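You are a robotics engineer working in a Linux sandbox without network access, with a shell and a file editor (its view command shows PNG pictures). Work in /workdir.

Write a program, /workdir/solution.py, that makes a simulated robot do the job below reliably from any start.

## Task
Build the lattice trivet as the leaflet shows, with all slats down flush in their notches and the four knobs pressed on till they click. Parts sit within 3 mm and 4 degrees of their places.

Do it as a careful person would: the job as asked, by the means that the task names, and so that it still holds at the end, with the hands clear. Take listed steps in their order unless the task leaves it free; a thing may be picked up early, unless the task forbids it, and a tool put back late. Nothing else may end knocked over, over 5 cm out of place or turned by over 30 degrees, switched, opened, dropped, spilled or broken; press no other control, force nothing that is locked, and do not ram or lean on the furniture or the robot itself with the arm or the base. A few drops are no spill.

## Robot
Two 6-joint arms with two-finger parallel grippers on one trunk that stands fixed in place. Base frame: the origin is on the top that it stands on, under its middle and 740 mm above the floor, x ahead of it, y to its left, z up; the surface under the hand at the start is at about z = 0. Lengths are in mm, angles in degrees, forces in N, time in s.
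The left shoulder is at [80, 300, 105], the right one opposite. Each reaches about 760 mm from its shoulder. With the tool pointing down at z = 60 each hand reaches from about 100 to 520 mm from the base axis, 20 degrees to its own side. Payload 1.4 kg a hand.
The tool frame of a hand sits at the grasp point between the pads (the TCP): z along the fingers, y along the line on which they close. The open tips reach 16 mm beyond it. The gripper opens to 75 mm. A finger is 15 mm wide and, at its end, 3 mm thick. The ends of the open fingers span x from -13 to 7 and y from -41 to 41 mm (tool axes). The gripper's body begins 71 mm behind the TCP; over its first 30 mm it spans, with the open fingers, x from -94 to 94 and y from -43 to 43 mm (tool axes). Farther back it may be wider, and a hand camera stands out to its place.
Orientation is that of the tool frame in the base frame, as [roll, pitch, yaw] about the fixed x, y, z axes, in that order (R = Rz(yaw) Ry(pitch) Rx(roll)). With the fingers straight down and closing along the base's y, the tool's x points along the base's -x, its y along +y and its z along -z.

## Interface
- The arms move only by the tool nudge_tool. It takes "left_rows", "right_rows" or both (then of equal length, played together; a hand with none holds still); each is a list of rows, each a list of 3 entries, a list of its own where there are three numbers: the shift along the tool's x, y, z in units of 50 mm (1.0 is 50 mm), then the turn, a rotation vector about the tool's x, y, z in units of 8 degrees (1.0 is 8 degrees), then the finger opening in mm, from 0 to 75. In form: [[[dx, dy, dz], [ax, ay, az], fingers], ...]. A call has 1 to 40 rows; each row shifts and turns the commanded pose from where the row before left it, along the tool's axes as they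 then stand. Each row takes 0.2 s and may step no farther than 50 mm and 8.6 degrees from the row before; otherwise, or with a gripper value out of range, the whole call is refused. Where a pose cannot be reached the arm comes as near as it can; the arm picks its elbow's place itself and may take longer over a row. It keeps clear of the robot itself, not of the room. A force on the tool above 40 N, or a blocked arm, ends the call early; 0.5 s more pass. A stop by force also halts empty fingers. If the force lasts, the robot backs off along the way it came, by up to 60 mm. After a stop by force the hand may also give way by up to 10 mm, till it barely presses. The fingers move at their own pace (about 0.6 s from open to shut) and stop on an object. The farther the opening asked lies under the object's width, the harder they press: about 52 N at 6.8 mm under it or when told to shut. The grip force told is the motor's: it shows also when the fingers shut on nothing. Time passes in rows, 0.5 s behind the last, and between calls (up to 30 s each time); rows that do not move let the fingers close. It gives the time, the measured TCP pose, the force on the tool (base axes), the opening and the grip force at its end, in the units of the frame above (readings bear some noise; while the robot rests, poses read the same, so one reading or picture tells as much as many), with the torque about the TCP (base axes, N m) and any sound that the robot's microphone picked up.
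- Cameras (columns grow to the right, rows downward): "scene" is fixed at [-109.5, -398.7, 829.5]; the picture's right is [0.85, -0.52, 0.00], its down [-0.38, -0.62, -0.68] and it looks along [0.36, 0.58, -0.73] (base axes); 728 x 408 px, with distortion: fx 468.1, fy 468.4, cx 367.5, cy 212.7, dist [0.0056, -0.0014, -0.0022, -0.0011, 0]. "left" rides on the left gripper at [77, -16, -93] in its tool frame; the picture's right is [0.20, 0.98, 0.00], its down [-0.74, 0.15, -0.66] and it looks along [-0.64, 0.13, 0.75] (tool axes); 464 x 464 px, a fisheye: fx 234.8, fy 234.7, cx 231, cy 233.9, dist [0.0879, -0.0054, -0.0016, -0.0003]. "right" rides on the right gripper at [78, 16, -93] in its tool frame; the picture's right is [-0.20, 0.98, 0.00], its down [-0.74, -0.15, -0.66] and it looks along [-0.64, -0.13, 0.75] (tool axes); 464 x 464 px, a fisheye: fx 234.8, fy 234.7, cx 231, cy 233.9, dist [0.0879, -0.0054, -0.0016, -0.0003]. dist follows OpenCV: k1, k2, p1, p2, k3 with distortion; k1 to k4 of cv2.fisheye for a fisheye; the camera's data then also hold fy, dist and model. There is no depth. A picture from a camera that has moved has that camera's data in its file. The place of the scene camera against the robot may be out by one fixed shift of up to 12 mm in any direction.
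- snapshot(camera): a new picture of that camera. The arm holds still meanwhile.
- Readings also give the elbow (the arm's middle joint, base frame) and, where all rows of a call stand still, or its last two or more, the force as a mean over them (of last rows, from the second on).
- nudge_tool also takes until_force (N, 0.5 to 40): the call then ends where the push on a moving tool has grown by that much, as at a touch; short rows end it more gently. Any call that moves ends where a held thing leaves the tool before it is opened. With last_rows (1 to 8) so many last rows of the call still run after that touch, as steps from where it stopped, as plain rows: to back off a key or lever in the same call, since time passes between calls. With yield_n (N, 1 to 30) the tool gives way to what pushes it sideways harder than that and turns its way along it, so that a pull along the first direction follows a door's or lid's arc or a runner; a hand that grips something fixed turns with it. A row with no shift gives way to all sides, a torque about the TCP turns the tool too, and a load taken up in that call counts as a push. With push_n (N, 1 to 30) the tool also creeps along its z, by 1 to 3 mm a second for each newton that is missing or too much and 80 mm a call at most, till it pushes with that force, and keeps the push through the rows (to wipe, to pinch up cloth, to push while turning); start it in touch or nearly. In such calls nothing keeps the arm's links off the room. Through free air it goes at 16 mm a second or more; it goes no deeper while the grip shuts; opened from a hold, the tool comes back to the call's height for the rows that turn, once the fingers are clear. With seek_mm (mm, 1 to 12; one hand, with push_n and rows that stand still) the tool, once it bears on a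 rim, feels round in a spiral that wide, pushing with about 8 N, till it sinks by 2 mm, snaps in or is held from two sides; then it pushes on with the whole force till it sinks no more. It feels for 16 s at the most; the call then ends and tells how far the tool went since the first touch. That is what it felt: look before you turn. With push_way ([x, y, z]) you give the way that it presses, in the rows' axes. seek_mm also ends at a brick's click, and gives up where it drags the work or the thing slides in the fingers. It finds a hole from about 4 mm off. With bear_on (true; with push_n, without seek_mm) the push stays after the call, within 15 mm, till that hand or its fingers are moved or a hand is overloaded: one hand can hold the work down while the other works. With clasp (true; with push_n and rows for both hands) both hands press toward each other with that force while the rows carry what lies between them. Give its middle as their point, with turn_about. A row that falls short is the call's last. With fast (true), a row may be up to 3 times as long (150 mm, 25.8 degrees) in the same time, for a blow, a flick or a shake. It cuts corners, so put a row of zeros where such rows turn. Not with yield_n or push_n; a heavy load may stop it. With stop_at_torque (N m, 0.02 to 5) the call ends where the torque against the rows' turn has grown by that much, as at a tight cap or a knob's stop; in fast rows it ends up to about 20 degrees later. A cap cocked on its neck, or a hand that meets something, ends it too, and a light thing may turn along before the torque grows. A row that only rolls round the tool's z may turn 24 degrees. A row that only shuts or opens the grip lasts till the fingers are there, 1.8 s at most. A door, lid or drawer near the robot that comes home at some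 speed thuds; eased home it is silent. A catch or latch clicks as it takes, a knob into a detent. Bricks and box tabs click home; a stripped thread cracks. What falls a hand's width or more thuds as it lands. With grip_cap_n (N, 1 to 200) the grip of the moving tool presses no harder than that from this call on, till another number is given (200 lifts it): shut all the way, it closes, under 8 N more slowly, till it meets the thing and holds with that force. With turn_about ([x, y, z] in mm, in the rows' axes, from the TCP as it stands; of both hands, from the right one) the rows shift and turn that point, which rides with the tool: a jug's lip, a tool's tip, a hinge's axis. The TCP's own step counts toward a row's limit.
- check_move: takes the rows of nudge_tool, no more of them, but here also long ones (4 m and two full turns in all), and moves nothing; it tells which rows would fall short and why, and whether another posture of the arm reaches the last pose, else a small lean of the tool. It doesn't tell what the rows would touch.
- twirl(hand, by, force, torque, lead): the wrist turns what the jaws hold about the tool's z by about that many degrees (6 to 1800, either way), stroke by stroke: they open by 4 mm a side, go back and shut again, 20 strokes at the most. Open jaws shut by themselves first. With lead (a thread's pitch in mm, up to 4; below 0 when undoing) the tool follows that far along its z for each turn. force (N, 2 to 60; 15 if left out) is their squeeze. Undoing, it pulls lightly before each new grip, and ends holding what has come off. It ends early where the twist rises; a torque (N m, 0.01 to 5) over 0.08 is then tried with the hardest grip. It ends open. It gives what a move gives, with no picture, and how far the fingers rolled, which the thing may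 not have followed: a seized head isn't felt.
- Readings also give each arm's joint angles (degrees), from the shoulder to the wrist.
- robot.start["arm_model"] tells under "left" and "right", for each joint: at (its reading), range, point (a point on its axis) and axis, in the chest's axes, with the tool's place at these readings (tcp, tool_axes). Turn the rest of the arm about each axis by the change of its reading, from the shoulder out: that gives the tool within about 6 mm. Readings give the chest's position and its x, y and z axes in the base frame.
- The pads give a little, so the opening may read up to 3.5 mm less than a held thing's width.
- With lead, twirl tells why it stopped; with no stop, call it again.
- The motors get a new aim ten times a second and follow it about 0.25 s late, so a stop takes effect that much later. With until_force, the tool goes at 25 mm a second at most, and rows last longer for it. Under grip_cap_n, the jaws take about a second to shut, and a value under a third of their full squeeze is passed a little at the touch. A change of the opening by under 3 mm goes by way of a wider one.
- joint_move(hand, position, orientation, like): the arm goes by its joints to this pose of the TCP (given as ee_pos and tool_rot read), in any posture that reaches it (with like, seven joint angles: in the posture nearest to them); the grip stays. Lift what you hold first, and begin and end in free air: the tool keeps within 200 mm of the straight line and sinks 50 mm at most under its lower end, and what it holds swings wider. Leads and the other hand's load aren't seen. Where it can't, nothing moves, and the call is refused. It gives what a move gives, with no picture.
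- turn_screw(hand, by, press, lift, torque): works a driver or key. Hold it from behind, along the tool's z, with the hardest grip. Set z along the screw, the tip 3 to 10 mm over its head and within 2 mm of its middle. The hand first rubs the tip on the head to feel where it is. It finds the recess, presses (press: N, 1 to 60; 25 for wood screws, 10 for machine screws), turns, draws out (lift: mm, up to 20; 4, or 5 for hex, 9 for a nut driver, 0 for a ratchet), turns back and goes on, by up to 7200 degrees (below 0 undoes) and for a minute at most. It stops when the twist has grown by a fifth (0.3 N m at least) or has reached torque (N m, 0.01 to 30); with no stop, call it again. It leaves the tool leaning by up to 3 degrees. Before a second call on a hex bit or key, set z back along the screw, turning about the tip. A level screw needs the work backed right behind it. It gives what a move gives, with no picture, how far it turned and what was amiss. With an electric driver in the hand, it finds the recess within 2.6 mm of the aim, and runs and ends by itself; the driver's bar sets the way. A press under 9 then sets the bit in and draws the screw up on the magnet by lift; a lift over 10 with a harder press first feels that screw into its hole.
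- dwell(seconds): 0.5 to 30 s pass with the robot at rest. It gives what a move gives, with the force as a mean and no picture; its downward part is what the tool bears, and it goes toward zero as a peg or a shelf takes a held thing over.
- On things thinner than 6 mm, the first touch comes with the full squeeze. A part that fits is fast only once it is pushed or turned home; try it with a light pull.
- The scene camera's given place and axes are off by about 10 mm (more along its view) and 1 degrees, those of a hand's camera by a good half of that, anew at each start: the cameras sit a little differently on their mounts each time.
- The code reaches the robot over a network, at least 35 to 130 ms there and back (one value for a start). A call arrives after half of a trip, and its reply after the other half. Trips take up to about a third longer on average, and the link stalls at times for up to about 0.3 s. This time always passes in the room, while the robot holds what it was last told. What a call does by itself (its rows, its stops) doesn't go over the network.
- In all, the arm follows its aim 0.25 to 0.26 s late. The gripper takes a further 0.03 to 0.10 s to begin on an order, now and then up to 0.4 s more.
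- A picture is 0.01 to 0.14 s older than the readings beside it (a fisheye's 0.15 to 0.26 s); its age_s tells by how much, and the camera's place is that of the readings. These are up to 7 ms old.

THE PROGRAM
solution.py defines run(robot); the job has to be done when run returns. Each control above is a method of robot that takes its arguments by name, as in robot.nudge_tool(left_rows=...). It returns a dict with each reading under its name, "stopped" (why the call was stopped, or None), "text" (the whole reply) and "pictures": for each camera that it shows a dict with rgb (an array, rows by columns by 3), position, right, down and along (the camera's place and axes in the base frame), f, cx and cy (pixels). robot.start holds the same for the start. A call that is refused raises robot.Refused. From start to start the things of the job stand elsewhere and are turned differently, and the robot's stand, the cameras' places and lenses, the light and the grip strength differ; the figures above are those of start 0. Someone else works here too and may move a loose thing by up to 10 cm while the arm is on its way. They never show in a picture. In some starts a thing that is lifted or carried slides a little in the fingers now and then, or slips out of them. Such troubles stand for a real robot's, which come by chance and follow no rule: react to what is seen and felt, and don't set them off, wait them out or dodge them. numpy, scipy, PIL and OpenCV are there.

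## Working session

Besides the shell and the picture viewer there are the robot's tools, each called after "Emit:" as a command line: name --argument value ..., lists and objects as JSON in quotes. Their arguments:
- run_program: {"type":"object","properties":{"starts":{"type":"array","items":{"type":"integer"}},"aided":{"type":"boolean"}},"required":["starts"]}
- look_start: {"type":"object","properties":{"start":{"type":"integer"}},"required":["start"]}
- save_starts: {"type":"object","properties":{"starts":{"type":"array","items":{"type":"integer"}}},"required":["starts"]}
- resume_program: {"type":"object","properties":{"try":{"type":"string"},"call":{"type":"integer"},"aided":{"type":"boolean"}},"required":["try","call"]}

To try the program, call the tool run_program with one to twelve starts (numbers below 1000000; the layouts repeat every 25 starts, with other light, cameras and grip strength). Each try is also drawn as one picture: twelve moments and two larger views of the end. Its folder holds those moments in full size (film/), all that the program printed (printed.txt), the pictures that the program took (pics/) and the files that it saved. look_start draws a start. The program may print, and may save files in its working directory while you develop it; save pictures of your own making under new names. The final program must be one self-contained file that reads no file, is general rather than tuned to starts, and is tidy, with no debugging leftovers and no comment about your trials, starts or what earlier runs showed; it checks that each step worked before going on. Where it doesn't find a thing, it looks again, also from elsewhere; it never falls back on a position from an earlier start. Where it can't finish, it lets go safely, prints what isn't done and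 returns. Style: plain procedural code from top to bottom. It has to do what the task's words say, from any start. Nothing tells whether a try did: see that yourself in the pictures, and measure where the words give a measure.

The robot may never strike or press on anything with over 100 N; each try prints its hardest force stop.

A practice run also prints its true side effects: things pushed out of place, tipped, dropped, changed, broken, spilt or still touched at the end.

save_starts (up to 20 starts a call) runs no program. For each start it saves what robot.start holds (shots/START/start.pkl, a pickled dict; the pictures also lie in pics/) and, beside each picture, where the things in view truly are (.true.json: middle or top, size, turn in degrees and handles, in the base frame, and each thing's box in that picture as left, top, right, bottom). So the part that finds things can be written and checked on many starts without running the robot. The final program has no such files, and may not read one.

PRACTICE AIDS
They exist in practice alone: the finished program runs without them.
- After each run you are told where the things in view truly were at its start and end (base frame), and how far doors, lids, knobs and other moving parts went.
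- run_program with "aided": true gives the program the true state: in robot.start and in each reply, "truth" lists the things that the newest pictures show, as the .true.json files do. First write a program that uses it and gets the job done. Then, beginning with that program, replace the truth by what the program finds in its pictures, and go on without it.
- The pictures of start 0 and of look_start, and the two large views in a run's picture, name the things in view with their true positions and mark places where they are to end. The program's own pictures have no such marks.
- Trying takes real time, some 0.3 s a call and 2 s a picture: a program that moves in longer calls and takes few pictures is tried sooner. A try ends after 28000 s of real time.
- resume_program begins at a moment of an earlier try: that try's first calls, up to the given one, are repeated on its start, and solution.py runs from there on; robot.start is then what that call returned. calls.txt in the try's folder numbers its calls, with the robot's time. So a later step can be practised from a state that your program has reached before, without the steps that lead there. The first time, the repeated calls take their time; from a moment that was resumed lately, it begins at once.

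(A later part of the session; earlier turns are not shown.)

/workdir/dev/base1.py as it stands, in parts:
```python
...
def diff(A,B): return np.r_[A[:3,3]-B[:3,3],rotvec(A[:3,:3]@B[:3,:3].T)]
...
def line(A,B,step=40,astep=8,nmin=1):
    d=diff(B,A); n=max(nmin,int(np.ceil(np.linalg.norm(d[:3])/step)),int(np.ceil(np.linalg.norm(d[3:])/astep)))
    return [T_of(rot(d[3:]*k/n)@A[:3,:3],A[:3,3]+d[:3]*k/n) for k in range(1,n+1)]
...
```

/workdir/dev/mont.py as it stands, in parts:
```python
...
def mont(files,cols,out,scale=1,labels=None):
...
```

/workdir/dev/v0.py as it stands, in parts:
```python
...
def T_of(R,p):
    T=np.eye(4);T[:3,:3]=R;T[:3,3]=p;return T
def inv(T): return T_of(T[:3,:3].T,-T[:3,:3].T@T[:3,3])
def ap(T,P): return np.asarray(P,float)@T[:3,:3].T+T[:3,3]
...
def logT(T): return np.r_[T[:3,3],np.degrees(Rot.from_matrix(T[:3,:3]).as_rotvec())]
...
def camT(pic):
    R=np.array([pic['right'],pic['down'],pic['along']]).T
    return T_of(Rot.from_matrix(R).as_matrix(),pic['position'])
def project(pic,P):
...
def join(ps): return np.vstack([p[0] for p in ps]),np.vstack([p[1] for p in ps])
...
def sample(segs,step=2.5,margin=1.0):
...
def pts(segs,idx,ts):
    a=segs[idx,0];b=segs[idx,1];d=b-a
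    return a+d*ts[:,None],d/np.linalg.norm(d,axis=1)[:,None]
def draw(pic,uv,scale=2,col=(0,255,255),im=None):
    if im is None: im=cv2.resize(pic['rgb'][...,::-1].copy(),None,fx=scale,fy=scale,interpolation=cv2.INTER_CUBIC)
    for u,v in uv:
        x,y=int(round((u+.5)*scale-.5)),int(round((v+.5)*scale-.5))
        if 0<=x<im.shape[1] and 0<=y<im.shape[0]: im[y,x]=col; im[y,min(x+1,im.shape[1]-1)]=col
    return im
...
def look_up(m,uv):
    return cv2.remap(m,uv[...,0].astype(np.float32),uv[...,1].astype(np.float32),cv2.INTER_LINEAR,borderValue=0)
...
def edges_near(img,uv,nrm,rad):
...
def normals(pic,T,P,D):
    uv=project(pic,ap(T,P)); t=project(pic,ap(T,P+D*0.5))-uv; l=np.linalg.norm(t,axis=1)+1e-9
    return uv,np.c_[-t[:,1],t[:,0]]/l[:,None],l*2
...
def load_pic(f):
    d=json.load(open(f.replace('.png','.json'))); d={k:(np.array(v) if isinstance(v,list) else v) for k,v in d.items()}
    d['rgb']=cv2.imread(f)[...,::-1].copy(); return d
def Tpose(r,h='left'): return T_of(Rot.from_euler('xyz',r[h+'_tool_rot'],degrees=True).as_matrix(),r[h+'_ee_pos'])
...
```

```bash
cd /workdir
python3 - <<'E'
import sys; sys.path.insert(0,'dev')
from v0 import *; from mont import mont
L=pickle.load(open('runs/008_start0/log.pkl','rb'))
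ims=[]
for t,s in L:
    if t=='s' and 'right' in s['pictures']:
        pic=s['pictures']['right']; T=inv(camT(pic))@Tpose(s['read'])
        ims.append(cv2.rotate(cv2.resize(pic['rgb'][...,::-1],None,fx=1,fy=1),cv2.ROTATE_180))
mont(ims+[cv2.imread(f) for f in sorted(glob.glob('runs/008_start0/film/*'))[1:3]],3,'dev/a.png',0.9)
a=load_pic(sorted(glob.glob('runs/005_start0/pics/*left.png'))[-2])['rgb']; b=load_pic('runs/004_start0/pics/028_left.png')['rgb']
g=lambda im:(255*(im[...,::-1]/255.)**.5).astype(np.uint8)
mont([g(a[190:,100:380]),g(b[190:,:])],2,'dev/b.png',2)
E
```

```text
(no output)
```

View /workdir/dev/a.png

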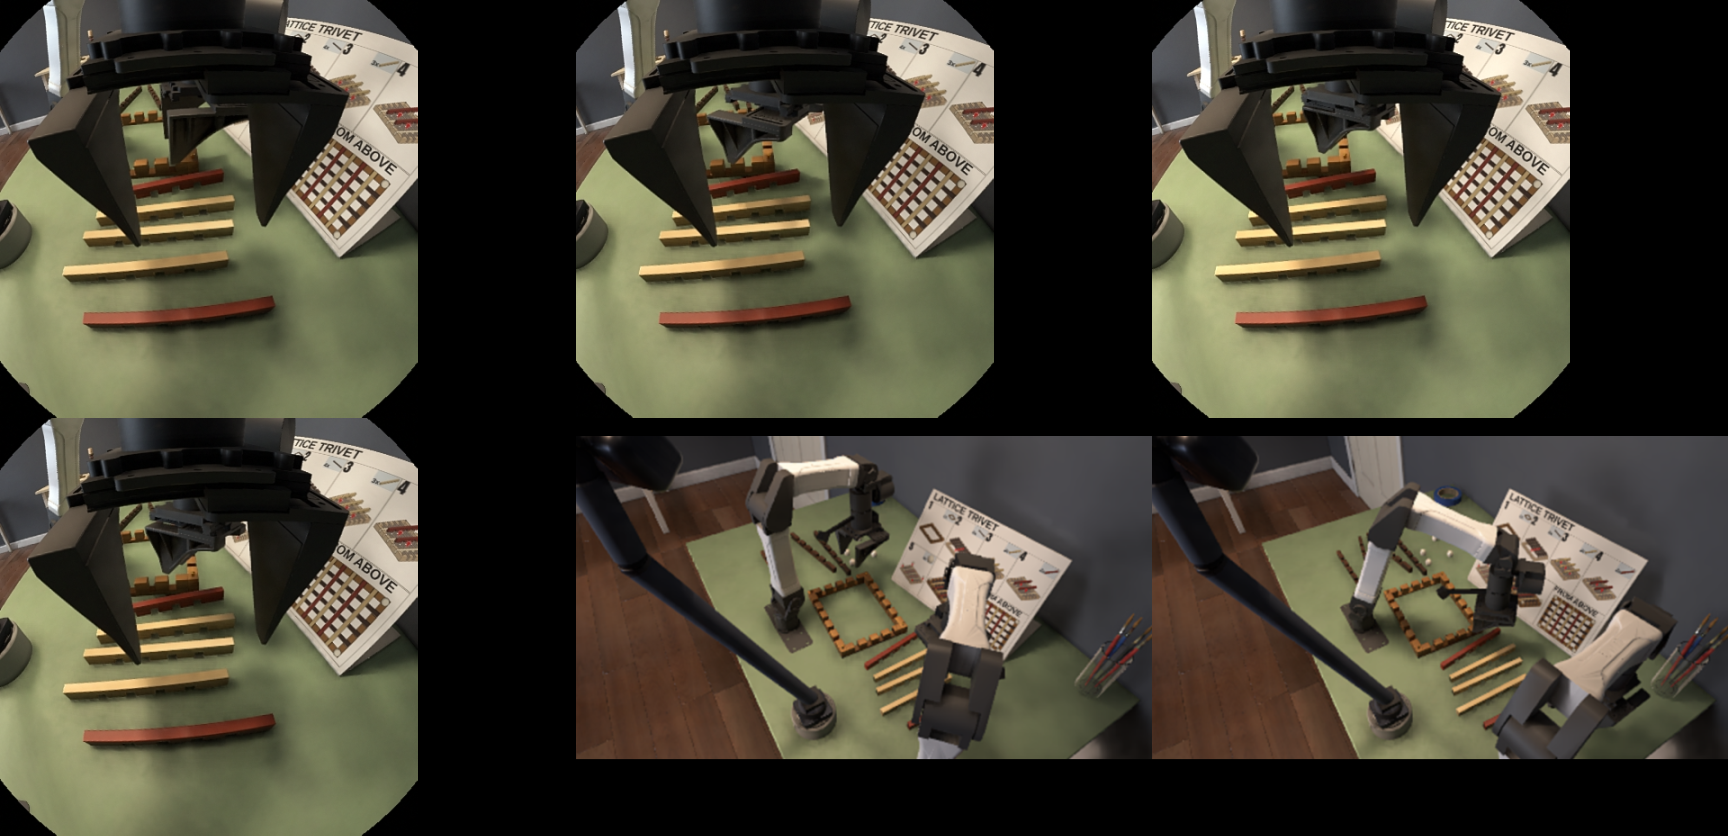

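View /workdir/dev/b.png

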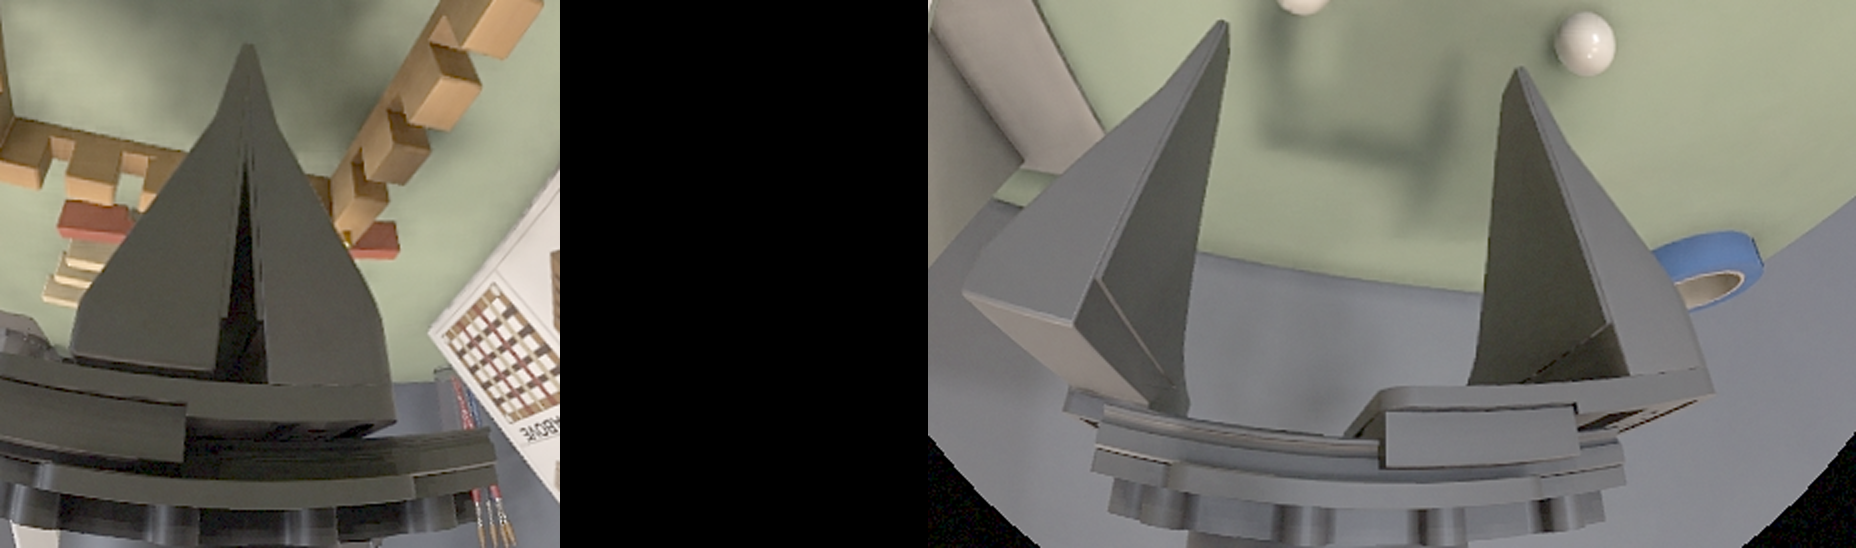

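```bash
cd /workdir; cat >> dev/v0.py <<'E'
def rays(pic,uv):
    uv=np.asarray(uv,float); x=(uv[...,0]-pic['cx'])/pic['f']; y=(uv[...,1]-pic['cy'])/pic['fy']; d=pic['dist']
    if pic['model']=='fisheye':
        r=np.hypot(x,y)+1e-9; t=r.copy()
        for i in range(8): t2=t*t; t=r/(1+t2*(d[0]+t2*(d[1]+t2*(d[2]+t2*d[3]))))
        return np.stack([x/r*np.sin(t),y/r*np.sin(t),np.cos(t)],-1)
    v=np.stack([x,y,x*0+1],-1); return v/np.linalg.norm(v,axis=-1,keepdims=True)
E
python3 - <<'E'
import sys; sys.path.insert(0,'dev')
from v0 import *; from mont import mont
L=pickle.load(open('runs/008_start0/log.pkl','rb'))
ims=[]
S=[s for t,s in L if t=='s' and 'right' in s['pictures']]
for s in S: print(s['read']['left_ee_pos'],s['read']['left_tool_rot'],s['read']['left_grip_width'])
s=S[0]; pic=s['pictures']['right']; T=inv(camT(pic))@Tpose(s['read'])
X,Z=np.meshgrid(np.arange(100,-150,-.4),np.arange(-130,50,.4))
im=look_up(pic['rgb'],project(pic,ap(T,np.stack([X,X*0+(-40),Z],-1))))
im=(255*(im[...,::-1]/255.)**.5).astype(np.uint8).copy()
for x in range(-140,100,20): cv2.line(im,(int((100-x)/.4),0),(int((100-x)/.4),449),(0,255,255) if x else (0,0,255),1)
for z in range(-120,50,20): cv2.line(im,(0,int((z+130)/.4)),(624,int((z+130)/.4)),(0,255,255) if z else (0,0,255),1)
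s=pickle.load(open('shots/13/start.pkl','rb')); pic=s['pictures']['scene']; T=inv(camT(pic))@Tpose(s)
X,Z=np.meshgrid(np.arange(150,-200,-.8),np.arange(-310,50,.8))
im2=look_up(pic['rgb'],project(pic,ap(T,np.stack([X,X*0,Z],-1))))
im2=(255*(im2[...,::-1]/255.)**.5).astype(np.uint8).copy()
for x in range(-200,150,50): cv2.line(im2,(int((150-x)/.8),0),(int((150-x)/.8),449),(0,255,255) if x else (0,0,255),1)
for z in range(-300,50,50): cv2.line(im2,(0,int((z+310)/.8)),(624,int((z+310)/.8)),(0,255,255) if z else (0,0,255),1)
mont([im,im2],2,'dev/a.png',1.2)
# fingertips in the 80 start pictures
def tips(pic,guess):
    im=cv2.GaussianBlur(pic['rgb'].astype(np.float32),(0,0),.7).max(2); out=[]
    for u,v in guess:
        w=im[v-35:v+45,u-35:u+35]
        m=(w<75).astype(np.uint8); m=cv2.morphologyEx(m,cv2.MORPH_OPEN,np.ones((2,2)))
        n,lab,st,_=cv2.connectedComponentsWithStats(m); k=1+np.argmax(st[1:,4]); ys,xs=np.where(lab==k)
        if ys.min()==0: return None
        out.append([u-35+xs[ys<=ys.min()+1].mean()-.5,v-35+ys.min()-1])
    return np.array(out)
for h,guess in(('left',[(149,201),(296,224)]),('right',[(172,212),(311,191)])):
    R=[]
    for i in range(40):
        s=pickle.load(open(f'shots/{i}/start.pkl','rb')); pic=s['pictures'][h]; t=tips(pic,guess)
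        if t is None: continue
        X=inv(Tpose(s,h))@camT(pic); d=rays(pic,t)@X[:3,:3].T
        d/=np.hypot(d[:,0],d[:,2])[:,None]; k=78/(d[1,1]-d[0,1])
        R.append(np.r_[X[:3,3]+k*d.mean(0),np.degrees(np.diff(np.arctan2(d[:,0],d[:,2])))])
    R=np.array(R); print(h,len(R),np.median(R,0),R.std(0)); print(R[:4])
E
```

```text
[294.0, 83.5, 81.0] [-179.8, -0.8, 179.7] 75.0
[297.1, 82.6, 80.5] [-179.5, 0.2, 133.9] 75.0
[297.7, 82.9, 80.6] [-179.5, 0.2, 133.1] 12.0
[297.7, 82.8, 80.7] [-179.5, 0.3, 133.0] 29.9
left 29 [ 7.96 -1.44 15.68  0.08] [12.7   6.07 22.72  2.23]
[[ 4.8   0.76 16.72 -3.35]
 [-1.3  -3.17 15.2   0.09]
 [ 8.47 -0.72 20.37  0.55]
 [ 1.62 -0.62 21.96 -0.01]]
right 21 [ 9.08 -0.27 18.86 -5.07] [ 7.72  6.91 10.77  4.77]
[[19.04 15.08 11.68 -8.1 ]
 [16.94  2.42 20.96 -5.73]
 [ 3.77 -1.   11.33  0.04]
 [15.04  2.73 19.36 -7.45]]
```

View /workdir/dev/a.png

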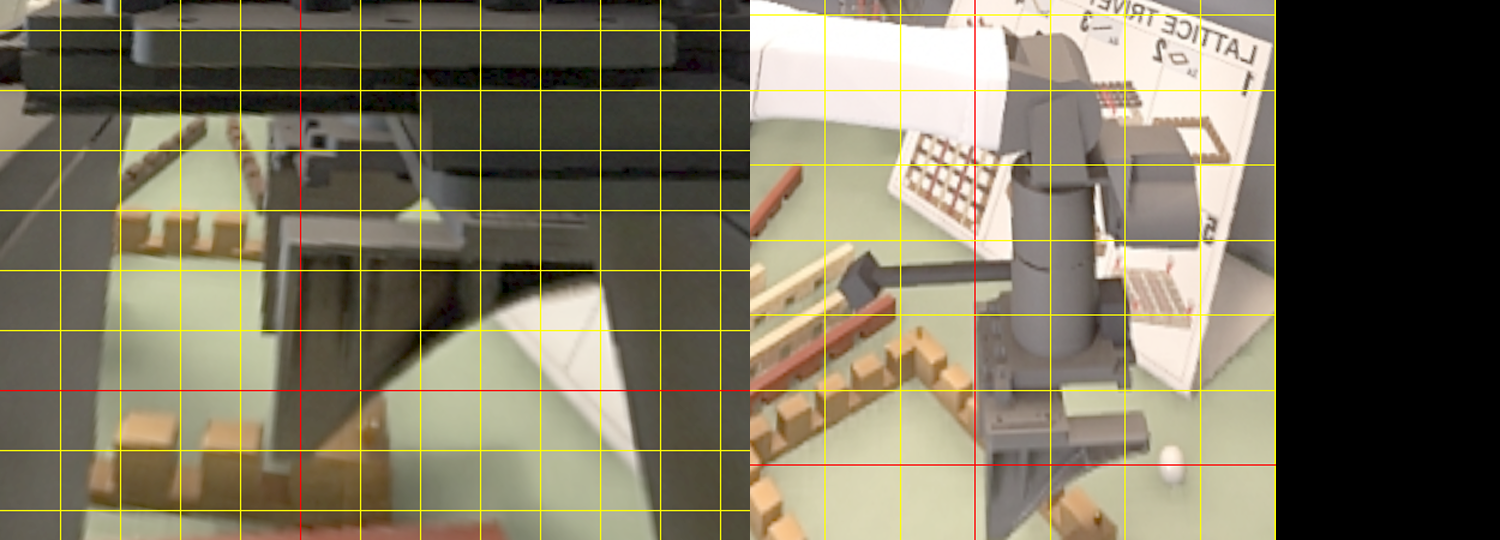

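```bash
cd /workdir; cat > dev/t5.py <<'E'
import sys; sys.path.insert(0,'dev')
from v0 import *; from mont import mont
fs=sorted(glob.glob('runs/005_start0/pics/*left.png'))[-7:-1]
pics=[load_pic(f) for f in fs]+[load_pic('runs/004_start0/pics/%s_left.png'%k) for k in('028','033','002')]
gs=[75,50,30,20,12,0,75,75,75]
s=pickle.load(open('shots/0/start.pkl','rb')); X0=inv(Tpose(s))@camT(s['pictures']['left'])
zs=[16,8,-5,-20,-35,-45]; zf=[16,8,-5,-20,-32]
def model(x,g):
    out=[]
    for s in(-1,1):
        o=np.array([[7,s*(g/2+y),z] for y,z in zip(x[:6],zs)]); f=np.array([[a,s*g/2,z] for a,z in zip(x[6:11],zf)])
        out+=[[o[i],o[i+1]] for i in range(5)]+[[o[0],[7,s*g/2,16]]]
        if g>=30 and not(g<40 and s<0): out+=[[f[i],f[i+1]] for i in range(4)]+[[f[0],[7,s*g/2,16]]]
    return np.array(out,float)
x=np.r_[2.5,4.5,9,17,25,28, 1,-11,-27,-48,-65, 7,0,-9,0,0,0]
def cam(x): return inv(T_of(Rot.from_rotvec(np.radians(x[14:17])).as_matrix()@X0[:3,:3],X0[:3,3]+x[11:14]*[-1,1,-1]))
imgs=[cv2.GaussianBlur(np.sqrt(p['rgb'].astype(np.float32))*16,(0,0),0.6) for p in pics]
for rad in[8,6,4,3,2,2,2]:
    obs=[]
    for pic,g,img in zip(pics,gs,imgs):
        sg=model(x,g); idx,ts=sample(sg,1,.3); P,D=pts(sg,idx,ts); uv,n,l=normals(pic,cam(x),P,D)
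        s,st=edges_near(img,uv,n,rad); ok=st>12
        obs.append((idx[ok],ts[ok],(uv+n*s[:,None])[ok],n[ok]))
    def res(x): return np.concatenate([((project(pic,ap(cam(x),pts(model(x,g),o[0],o[1])[0]))-o[2])*o[3]).sum(1) for pic,g,o in zip(pics,gs,obs)]+[x[14:17]*3])
    x=least_squares(res,x,loss='cauchy',f_scale=rad/5,max_nfev=20).x; print(x,np.median(abs(res(x))))
ims=[]
for k in(6,2,5):
    sg=model(x,gs[k]); idx,ts=sample(sg,1.5,.3); P,D=pts(sg,idx,ts); p=dict(pics[k]); p['rgb']=(255*(p['rgb']/255.)**.5).astype(np.uint8)
    ims.append(draw(p,project(p,ap(cam(x),P)),2,(0,0,255))[360:800,(0 if k==6 else 160):(800 if k==6 else 700)])
cv2.imwrite('dev/a.png',np.hstack(ims))
print(logT(inv(cam(x))),logT(X0)); pickle.dump(inv(cam(x)),open('dev/X0.pkl','wb'))
E
python3 dev/t5.py
```

```text
[ -0.14   6.6    9.94  17.54  27.27  29.59  10.73 -28.7  -42.8  -51.56 -58.57   6.43  -0.16 -14.47  -1.58   0.02   0.35] 1.5450524768872973
[  1.44   3.37   5.25  13.64  23.95  25.36  -1.33 -22.26 -39.05 -55.14 -67.41  11.82   4.09 -10.94  -2.64   3.12   2.98] 0.9079751752043934
[  2.36   3.36   5.15  11.91  22.68  24.37 -15.44 -23.34 -39.14 -57.88 -72.65  16.99   4.1   -7.48  -2.78   7.2    2.82] 0.4972728651637537
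[  1.73   2.91   4.42  10.6   21.17  22.92  -9.72 -22.3  -39.02 -57.89 -74.62  18.44   5.55  -7.29  -2.31   8.06   3.  ] 0.3969741323238709
[  1.67   2.86   4.22  10.36  20.95  22.75  -8.12 -21.   -37.87 -55.71 -72.89  17.85   6.11  -7.3   -2.     7.74   2.96] 0.312787175062118
[  1.81   3.02   4.38  10.86  21.22  23.08  -8.35 -20.25 -36.82 -54.12 -70.46  17.21   5.9   -7.81  -1.96   7.48   2.73] 0.313994707937301
[  1.88   3.12   4.52  11.32  21.74  23.34  -7.82 -19.33 -35.28 -52.   -67.23  16.1    5.85  -8.34  -1.87   6.94   2.54] 0.3032878474077386
[ 61.98  -9.76 -85.33 -30.6  -21.97  79.24] [ 78.08 -15.61 -93.67 -34.25 -28.    74.68]
```

View /workdir/dev/a.png

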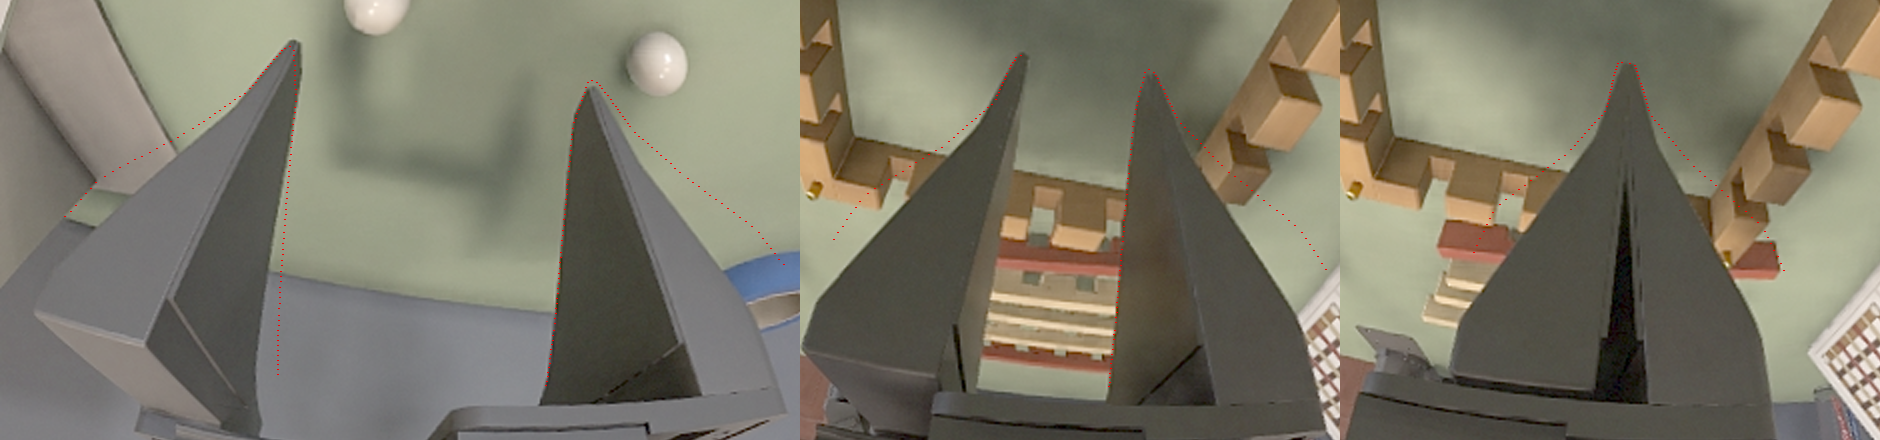

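```bash
cd /workdir; cat > dev/t5.py <<'E'
import sys; sys.path.insert(0,'dev')
from v0 import *; from mont import mont
fs=sorted(glob.glob('runs/005_start0/pics/*left.png'))[-7:-1]
pics=[load_pic(f) for f in fs]
gs=np.array([75,50,30,20,12,0.])
s=pickle.load(open('shots/0/start.pkl','rb')); X0=inv(Tpose(s))@camT(s['pictures']['left'])
ph=np.arange(30,75,.25); ts=np.arange(-.8,1.2,.002)
PH,TT=np.meshgrid(np.radians(ph),ts,indexing='ij')
d=np.stack([-np.sin(PH),TT,np.cos(PH)],-1)@X0[:3,:3]
R=[look_up(np.sqrt(p['rgb'].astype(np.float32))*16,project(p,d)) for p in pics]
cv2.imwrite('dev/a.png',np.vstack([r[...,::-1] for r in R[::2]]+[R[-1][...,::-1]]))
for i in range(0,len(ph),4):
    E=[]
    for r,g in zip(R,gs):
        v=r[i,:,0]+r[i,:,1]; m=np.r_[0,(v<205).astype(int),0]; a=np.where(np.diff(m)==1)[0]; b=np.where(np.diff(m)==-1)[0]
        E.append([(round(ts[x],3),round(ts[y-1],3)) for x,y in zip(a,b) if y-x>3])
    if i<100: print(ph[i],' | '.join(' '.join('%.3f:%.3f'%z for z in e) for e in E[:5:2]))
E
python3 dev/t5.py
```

```text
30.0 -0.694:-0.484 -0.164:-0.158 -0.148:-0.106 -0.102:-0.094 -0.052:-0.042 -0.038:0.048 0.090:0.238 0.242:0.262 0.268:0.274 0.286:0.346 0.370:0.396 0.402:0.460 0.486:0.492 0.500:0.512 | -0.688:-0.486 -0.220:0.308 | -0.690:-0.486 -0.206:0.100 0.120:0.292
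31.0 -0.586:-0.480 -0.066:0.050 0.058:0.086 0.090:0.268 0.352:0.458 0.504:0.604 | -0.664:-0.482 -0.188:-0.102 -0.098:0.306 0.496:0.548 | -0.662:-0.482 -0.172:-0.162 -0.156:-0.150 -0.136:-0.114 -0.076:-0.060 -0.056:-0.034 -0.030:0.282 0.496:0.548
32.0 -0.578:-0.476 -0.022:0.040 0.050:0.086 0.094:0.106 0.114:0.248 0.262:0.270 0.356:0.454 0.520:0.620 | -0.582:-0.478 -0.148:-0.120 -0.102:0.306 0.508:0.604 | -0.582:-0.480 -0.076:-0.042 -0.026:0.268 0.508:0.604
33.0 -0.570:-0.470 0.174:0.284 0.356:0.446 0.536:0.636 | -0.576:-0.474 -0.078:-0.042 -0.036:0.300 0.522:0.620 | -0.576:-0.474 -0.026:0.104 0.114:0.270 0.522:0.620
34.0 -0.562:-0.468 0.202:0.240 0.248:0.288 0.348:0.440 0.570:0.652 | -0.570:-0.472 -0.046:-0.010 0.000:0.306 0.536:0.636 | -0.568:-0.472 0.014:0.134 0.158:0.278 0.536:0.636
35.0 -0.554:-0.502 -0.480:-0.462 0.226:0.238 0.252:0.264 0.350:0.432 | -0.562:-0.498 -0.486:-0.466 0.040:0.134 0.158:0.302 0.642:0.650 | -0.562:-0.498 -0.486:-0.468 0.054:0.100 0.114:0.138 0.146:0.162 0.168:0.238 0.250:0.282
36.0 -0.550:-0.516 -0.472:-0.458 -0.258:-0.232 0.324:0.332 0.338:0.350 0.356:0.444 | -0.556:-0.510 -0.480:-0.462 -0.066:-0.040 0.090:0.124 0.128:0.162 0.166:0.302 | -0.556:-0.512 -0.478:-0.462 0.010:0.040 0.106:0.172 0.188:0.208 0.212:0.218 0.228:0.240 0.248:0.272
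37.0 -0.542:-0.526 -0.468:-0.454 -0.270:-0.226 0.322:0.334 0.346:0.460 | -0.548:-0.522 -0.474:-0.458 -0.074:-0.038 0.112:0.130 0.134:0.146 0.160:0.294 | -0.548:-0.522 -0.474:-0.458 0.004:0.038 0.110:0.182 0.208:0.264 0.274:0.286
38.0 -0.528:-0.470 -0.460:-0.446 -0.280:-0.224 0.310:0.342 0.348:0.474 | -0.542:-0.532 -0.528:-0.452 -0.080:-0.040 0.190:0.344 0.356:0.366 0.390:0.408 | -0.542:-0.532 -0.528:-0.452 0.000:0.040 0.132:0.190 0.224:0.298 0.386:0.404
39.0 -0.588:-0.444 -0.292:-0.220 0.318:0.490 | -0.586:-0.552 -0.542:-0.448 -0.086:-0.042 0.202:0.404 0.440:0.448 | -0.586:-0.552 -0.540:-0.448 -0.004:0.042 0.132:0.200 0.210:0.404 0.436:0.448
40.0 -0.596:-0.492 -0.468:-0.438 -0.302:-0.220 0.322:0.506 | -0.596:-0.442 -0.092:-0.042 0.204:0.398 0.424:0.458 | -0.596:-0.444 -0.008:0.040 0.130:0.212 0.238:0.404 0.422:0.460
41.0 -0.564:-0.502 -0.460:-0.432 -0.312:-0.220 0.348:0.520 | -0.600:-0.498 -0.494:-0.436 -0.098:-0.044 0.204:0.388 0.420:0.470 | -0.596:-0.498 -0.492:-0.438 -0.014:0.040 0.132:0.218 0.280:0.390 0.418:0.470
42.0 -0.456:-0.426 -0.322:-0.222 0.350:0.374 0.386:0.538 | -0.480:-0.430 -0.104:-0.046 0.206:0.382 0.428:0.484 | -0.478:-0.430 -0.020:0.038 0.134:0.228 0.276:0.382 0.430:0.482
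43.0 -0.432:-0.418 -0.334:-0.222 0.196:0.228 0.342:0.370 0.386:0.552 | -0.468:-0.426 -0.112:-0.050 0.208:0.370 0.436:0.538 | -0.468:-0.426 -0.022:0.038 0.134:0.236 0.280:0.372 0.438:0.536
44.0 -0.424:-0.414 -0.344:-0.222 0.334:0.360 0.386:0.566 | -0.458:-0.452 -0.432:-0.418 -0.118:-0.048 0.208:0.362 0.444:0.538 | -0.458:-0.452 -0.430:-0.418 -0.028:0.038 0.136:0.246 0.286:0.364 0.446:0.540
45.0 -0.358:-0.222 0.310:0.354 0.388:0.584 | -0.426:-0.414 -0.126:-0.042 0.208:0.354 0.454:0.478 0.498:0.544 | -0.424:-0.414 -0.034:0.038 0.136:0.260 0.318:0.354 0.472:0.480 0.520:0.544
46.0 -0.456:-0.424 -0.374:-0.222 0.320:0.344 0.370:0.378 0.390:0.606 | -0.456:-0.406 -0.138:-0.042 0.210:0.372 | -0.458:-0.406 -0.044:0.036 0.136:0.272 0.336:0.344
47.0 -0.464:-0.430 -0.394:-0.224 0.358:0.624 | -0.464:-0.398 -0.150:-0.058 0.208:0.384 | -0.464:-0.398 -0.056:0.034 0.136:0.286 0.360:0.376
48.0 -0.504:-0.438 -0.408:-0.222 0.360:0.646 | -0.522:-0.392 -0.162:-0.060 0.210:0.398 | -0.522:-0.392 -0.064:0.034 0.138:0.300 0.352:0.382
49.0 -0.468:-0.444 -0.424:-0.218 -0.056:-0.010 -0.006:0.024 0.028:0.044 0.366:0.664 | -0.520:-0.236 -0.226:-0.212 -0.174:-0.062 0.212:0.416 | -0.518:-0.236 -0.226:-0.214 -0.074:0.032 0.140:0.316 0.358:0.386
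50.0 -0.440:-0.220 0.150:0.318 0.376:0.686 | -0.446:-0.304 -0.190:-0.062 -0.014:0.014 0.032:0.074 0.094:0.128 0.136:0.150 0.168:0.178 0.208:0.434 | -0.446:-0.308 -0.088:0.036 0.064:0.070 0.104:0.124 0.136:0.328 0.364:0.408
51.0 -0.450:-0.222 0.134:0.168 0.230:0.320 0.390:0.704 | -0.440:-0.316 -0.312:-0.298 -0.202:-0.058 0.204:0.448 | -0.438:-0.328 -0.306:-0.300 -0.096:0.032 0.138:0.342 0.370:0.446
52.0 -0.466:-0.222 0.138:0.172 0.224:0.322 0.396:0.724 | -0.432:-0.344 -0.310:-0.296 -0.214:-0.068 0.214:0.462 | -0.430:-0.344 -0.310:-0.294 -0.108:0.030 0.138:0.358 0.378:0.450
53.0 -0.482:-0.222 0.146:0.174 0.216:0.226 0.236:0.326 0.396:0.744 | -0.424:-0.344 -0.314:-0.292 -0.226:-0.068 0.212:0.478 | -0.424:-0.350 -0.314:-0.292 -0.118:0.032 0.138:0.372
54.0 -0.496:-0.226 0.254:0.328 0.396:0.762 | -0.410:-0.400 -0.388:-0.370 -0.364:-0.336 -0.320:-0.308 -0.238:-0.050 0.210:0.494 | -0.410:-0.402 -0.388:-0.380 -0.350:-0.340 -0.316:-0.296 -0.128:0.030 0.138:0.386[ WARN:0@1.183] global loadsave.cpp:1063 imwrite_ Unsupported depth image for selected encoder is fallbacked to CV_8U.
```

View /workdir/dev/a.png

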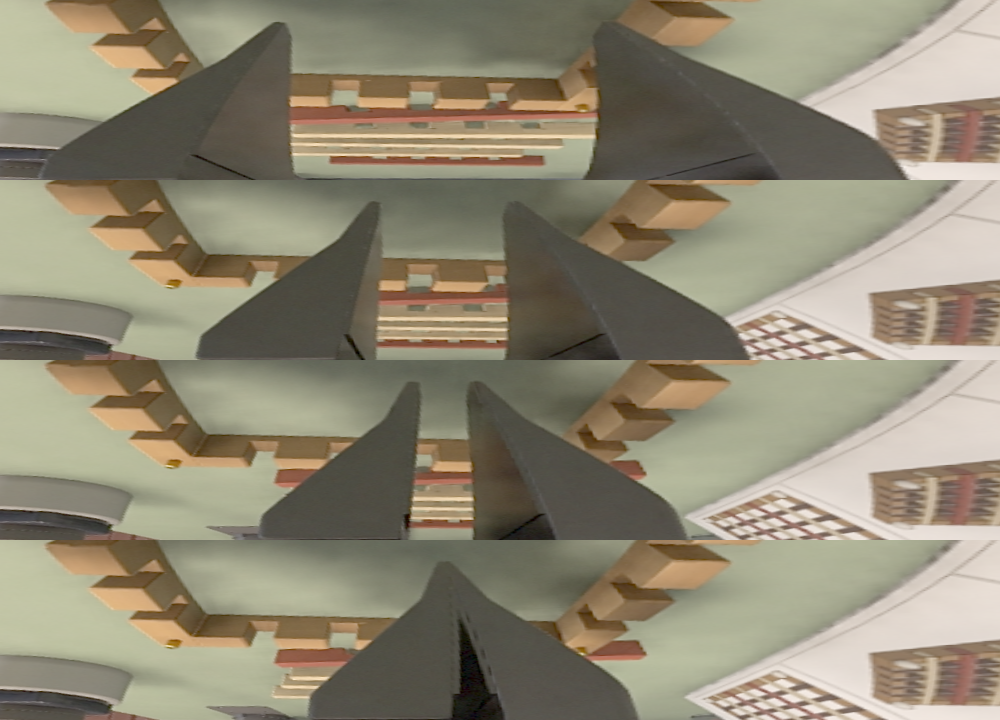

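```bash
cd /workdir; cat > dev/t6.py <<'E'
import sys; sys.path.insert(0,'dev')
from v0 import *; from mont import mont
fs=sorted(glob.glob('runs/005_start0/pics/*left.png'))[-7:-1]
pics=[load_pic(f) for f in fs]+[load_pic('runs/004_start0/pics/%s_left.png'%k) for k in('028','033','002')]
gs=[75,50,30,20,12,0,75,75,75]
s=pickle.load(open('shots/0/start.pkl','rb')); X0=inv(Tpose(s))@camT(s['pictures']['left'])
C=np.array([75.8,-10.3,-81])
def P3(phi,ta,tb,ga,gb,s):
    rho=abs((ga-gb)/2/(ta-tb)); y=ta*rho+C[1]
    return np.array([C[0]-rho*np.sin(np.radians(phi)),y*s-ga/2,C[2]+rho*np.cos(np.radians(phi))])
# (phi, t at g=75, t at g=12)
LO=[(36,-.262,.012),(40,-.302,-.008),(45,-.358,-.034),(53,-.482,-.118),(68,-.684,-.262)]
RO=[(36,.446,.172),(40,.506,.212),(45,.584,.26),(53,.744,.372),(68,.97,.54)]
for l,r in zip(LO,RO): print(P3(l[0],l[1],l[2],75,12,-1),P3(r[0],r[1],r[2],75,12,1))
for ph,a,b,c,d in[(38,-.224,.040,.392,.132),(45,-.222,.038,.388,.136),(53,-.222,.032,.396,.138),(65,-.22,.026,.39,.146)]: print(P3(ph,a,b,75,12,-1),P3(ph,c,d,75,12,1))
zs=[16,8,-4,-12,-25,-50]; zf=[16,8,-5,-20,-32]
def model(x,g):
    out=[]
    for s in(-1,1):
        o=np.array([[7+x[17]*(16-z),s*(g/2+y),z] for y,z in zip(x[:6],zs)]); f=np.array([[a,s*g/2,z] for a,z in zip(x[6:11],zf)])
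        out+=[[o[i],o[i+1]] for i in range(5)]+[[o[0],[7,s*g/2,16]]]
        if g>=30 and not(g<40 and s<0): out+=[[f[i],f[i+1]] for i in range(4)]+[[f[0],[7,s*g/2,16]]]
    return np.array(out,float)
x=np.r_[2,3,4.3,6.8,10.5,17, 2,-6,-17,-30,-42, *C,0,0,0,0]
def cam(x): return inv(T_of(Rot.from_rotvec(np.radians(x[14:17])).as_matrix()@X0[:3,:3],x[11:14]))
imgs=[cv2.GaussianBlur(np.sqrt(p['rgb'].astype(np.float32))*16,(0,0),0.6) for p in pics]
for rad in[8,6,4,3,2,2,2]:
    obs=[]
    for pic,g,img in zip(pics,gs,imgs):
        sg=model(x,g); idx,ts=sample(sg,1,.3); P,D=pts(sg,idx,ts); uv,n,l=normals(pic,cam(x),P,D)
        s,st=edges_near(img,uv,n,rad); ok=st>12
        obs.append((idx[ok],ts[ok],(uv+n*s[:,None])[ok],n[ok]))
    def res(x): return np.concatenate([((project(pic,ap(cam(x),pts(model(x,g),o[0],o[1])[0]))-o[2])*o[3]).sum(1) for pic,g,o in zip(pics,gs,obs)])
    fr=[i for i in range(18) if i!=15]
    def full(z): y=x.copy(); y[fr]=z; return y
    x=full(least_squares(lambda z:res(full(z)),x[fr],loss='cauchy',f_scale=rad/5,max_nfev=20).x)
print(x,np.median(abs(res(x))))
ims=[]
for k in(6,2,5):
    sg=model(x,gs[k]); idx,ts=sample(sg,1.5,.3); P,D=pts(sg,idx,ts); p=dict(pics[k]); p['rgb']=(255*(p['rgb']/255.)**.5).astype(np.uint8)
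    ims.append(draw(p,project(p,ap(cam(x),P)),2,(0,0,255))[360:800,(0 if k==6 else 160):(800 if k==6 else 700)])
cv2.imwrite('dev/a.png',np.hstack(ims))
print(logT(inv(cam(x))),logT(X0)); pickle.dump(inv(cam(x)),open('dev/X0.pkl','wb'))
E
python3 dev/t6.py
```

```text
[ 8.23  2.92 12.01] [ 8.23  3.47 12.01]
[6.93 5.16 1.08] [6.93 6.41 1.08]
[  7.05   7.61 -12.25] [  7.05   8.98 -12.25]
[  6.69  14.51 -28.92] [  8.17  15.2  -30.04]
[  6.59  23.86 -53.04] [  7.88  23.26 -53.56]
[ 2.34 -0.47 13.02] [ 1.21 -0.31 14.47]
[-9.87 -0.3   4.67] [-12.59   0.7    7.39]
[-23.24   0.33  -6.37] [-21.71   0.55  -7.52]
[-40.25   0.97 -26.88] [-41.2    2.55 -26.44]
[  2.51   4.06   6.14   7.75  13.19  23.57  -3.94 -11.44 -21.75 -30.81 -41.2   74.94 -10.67 -80.28  -0.46   0.     0.33  -0.  ] 0.16817593703419842
[ 74.94 -10.67 -80.28 -34.58 -27.82  75.14] [ 78.08 -15.61 -93.67 -34.25 -28.    74.68]
```

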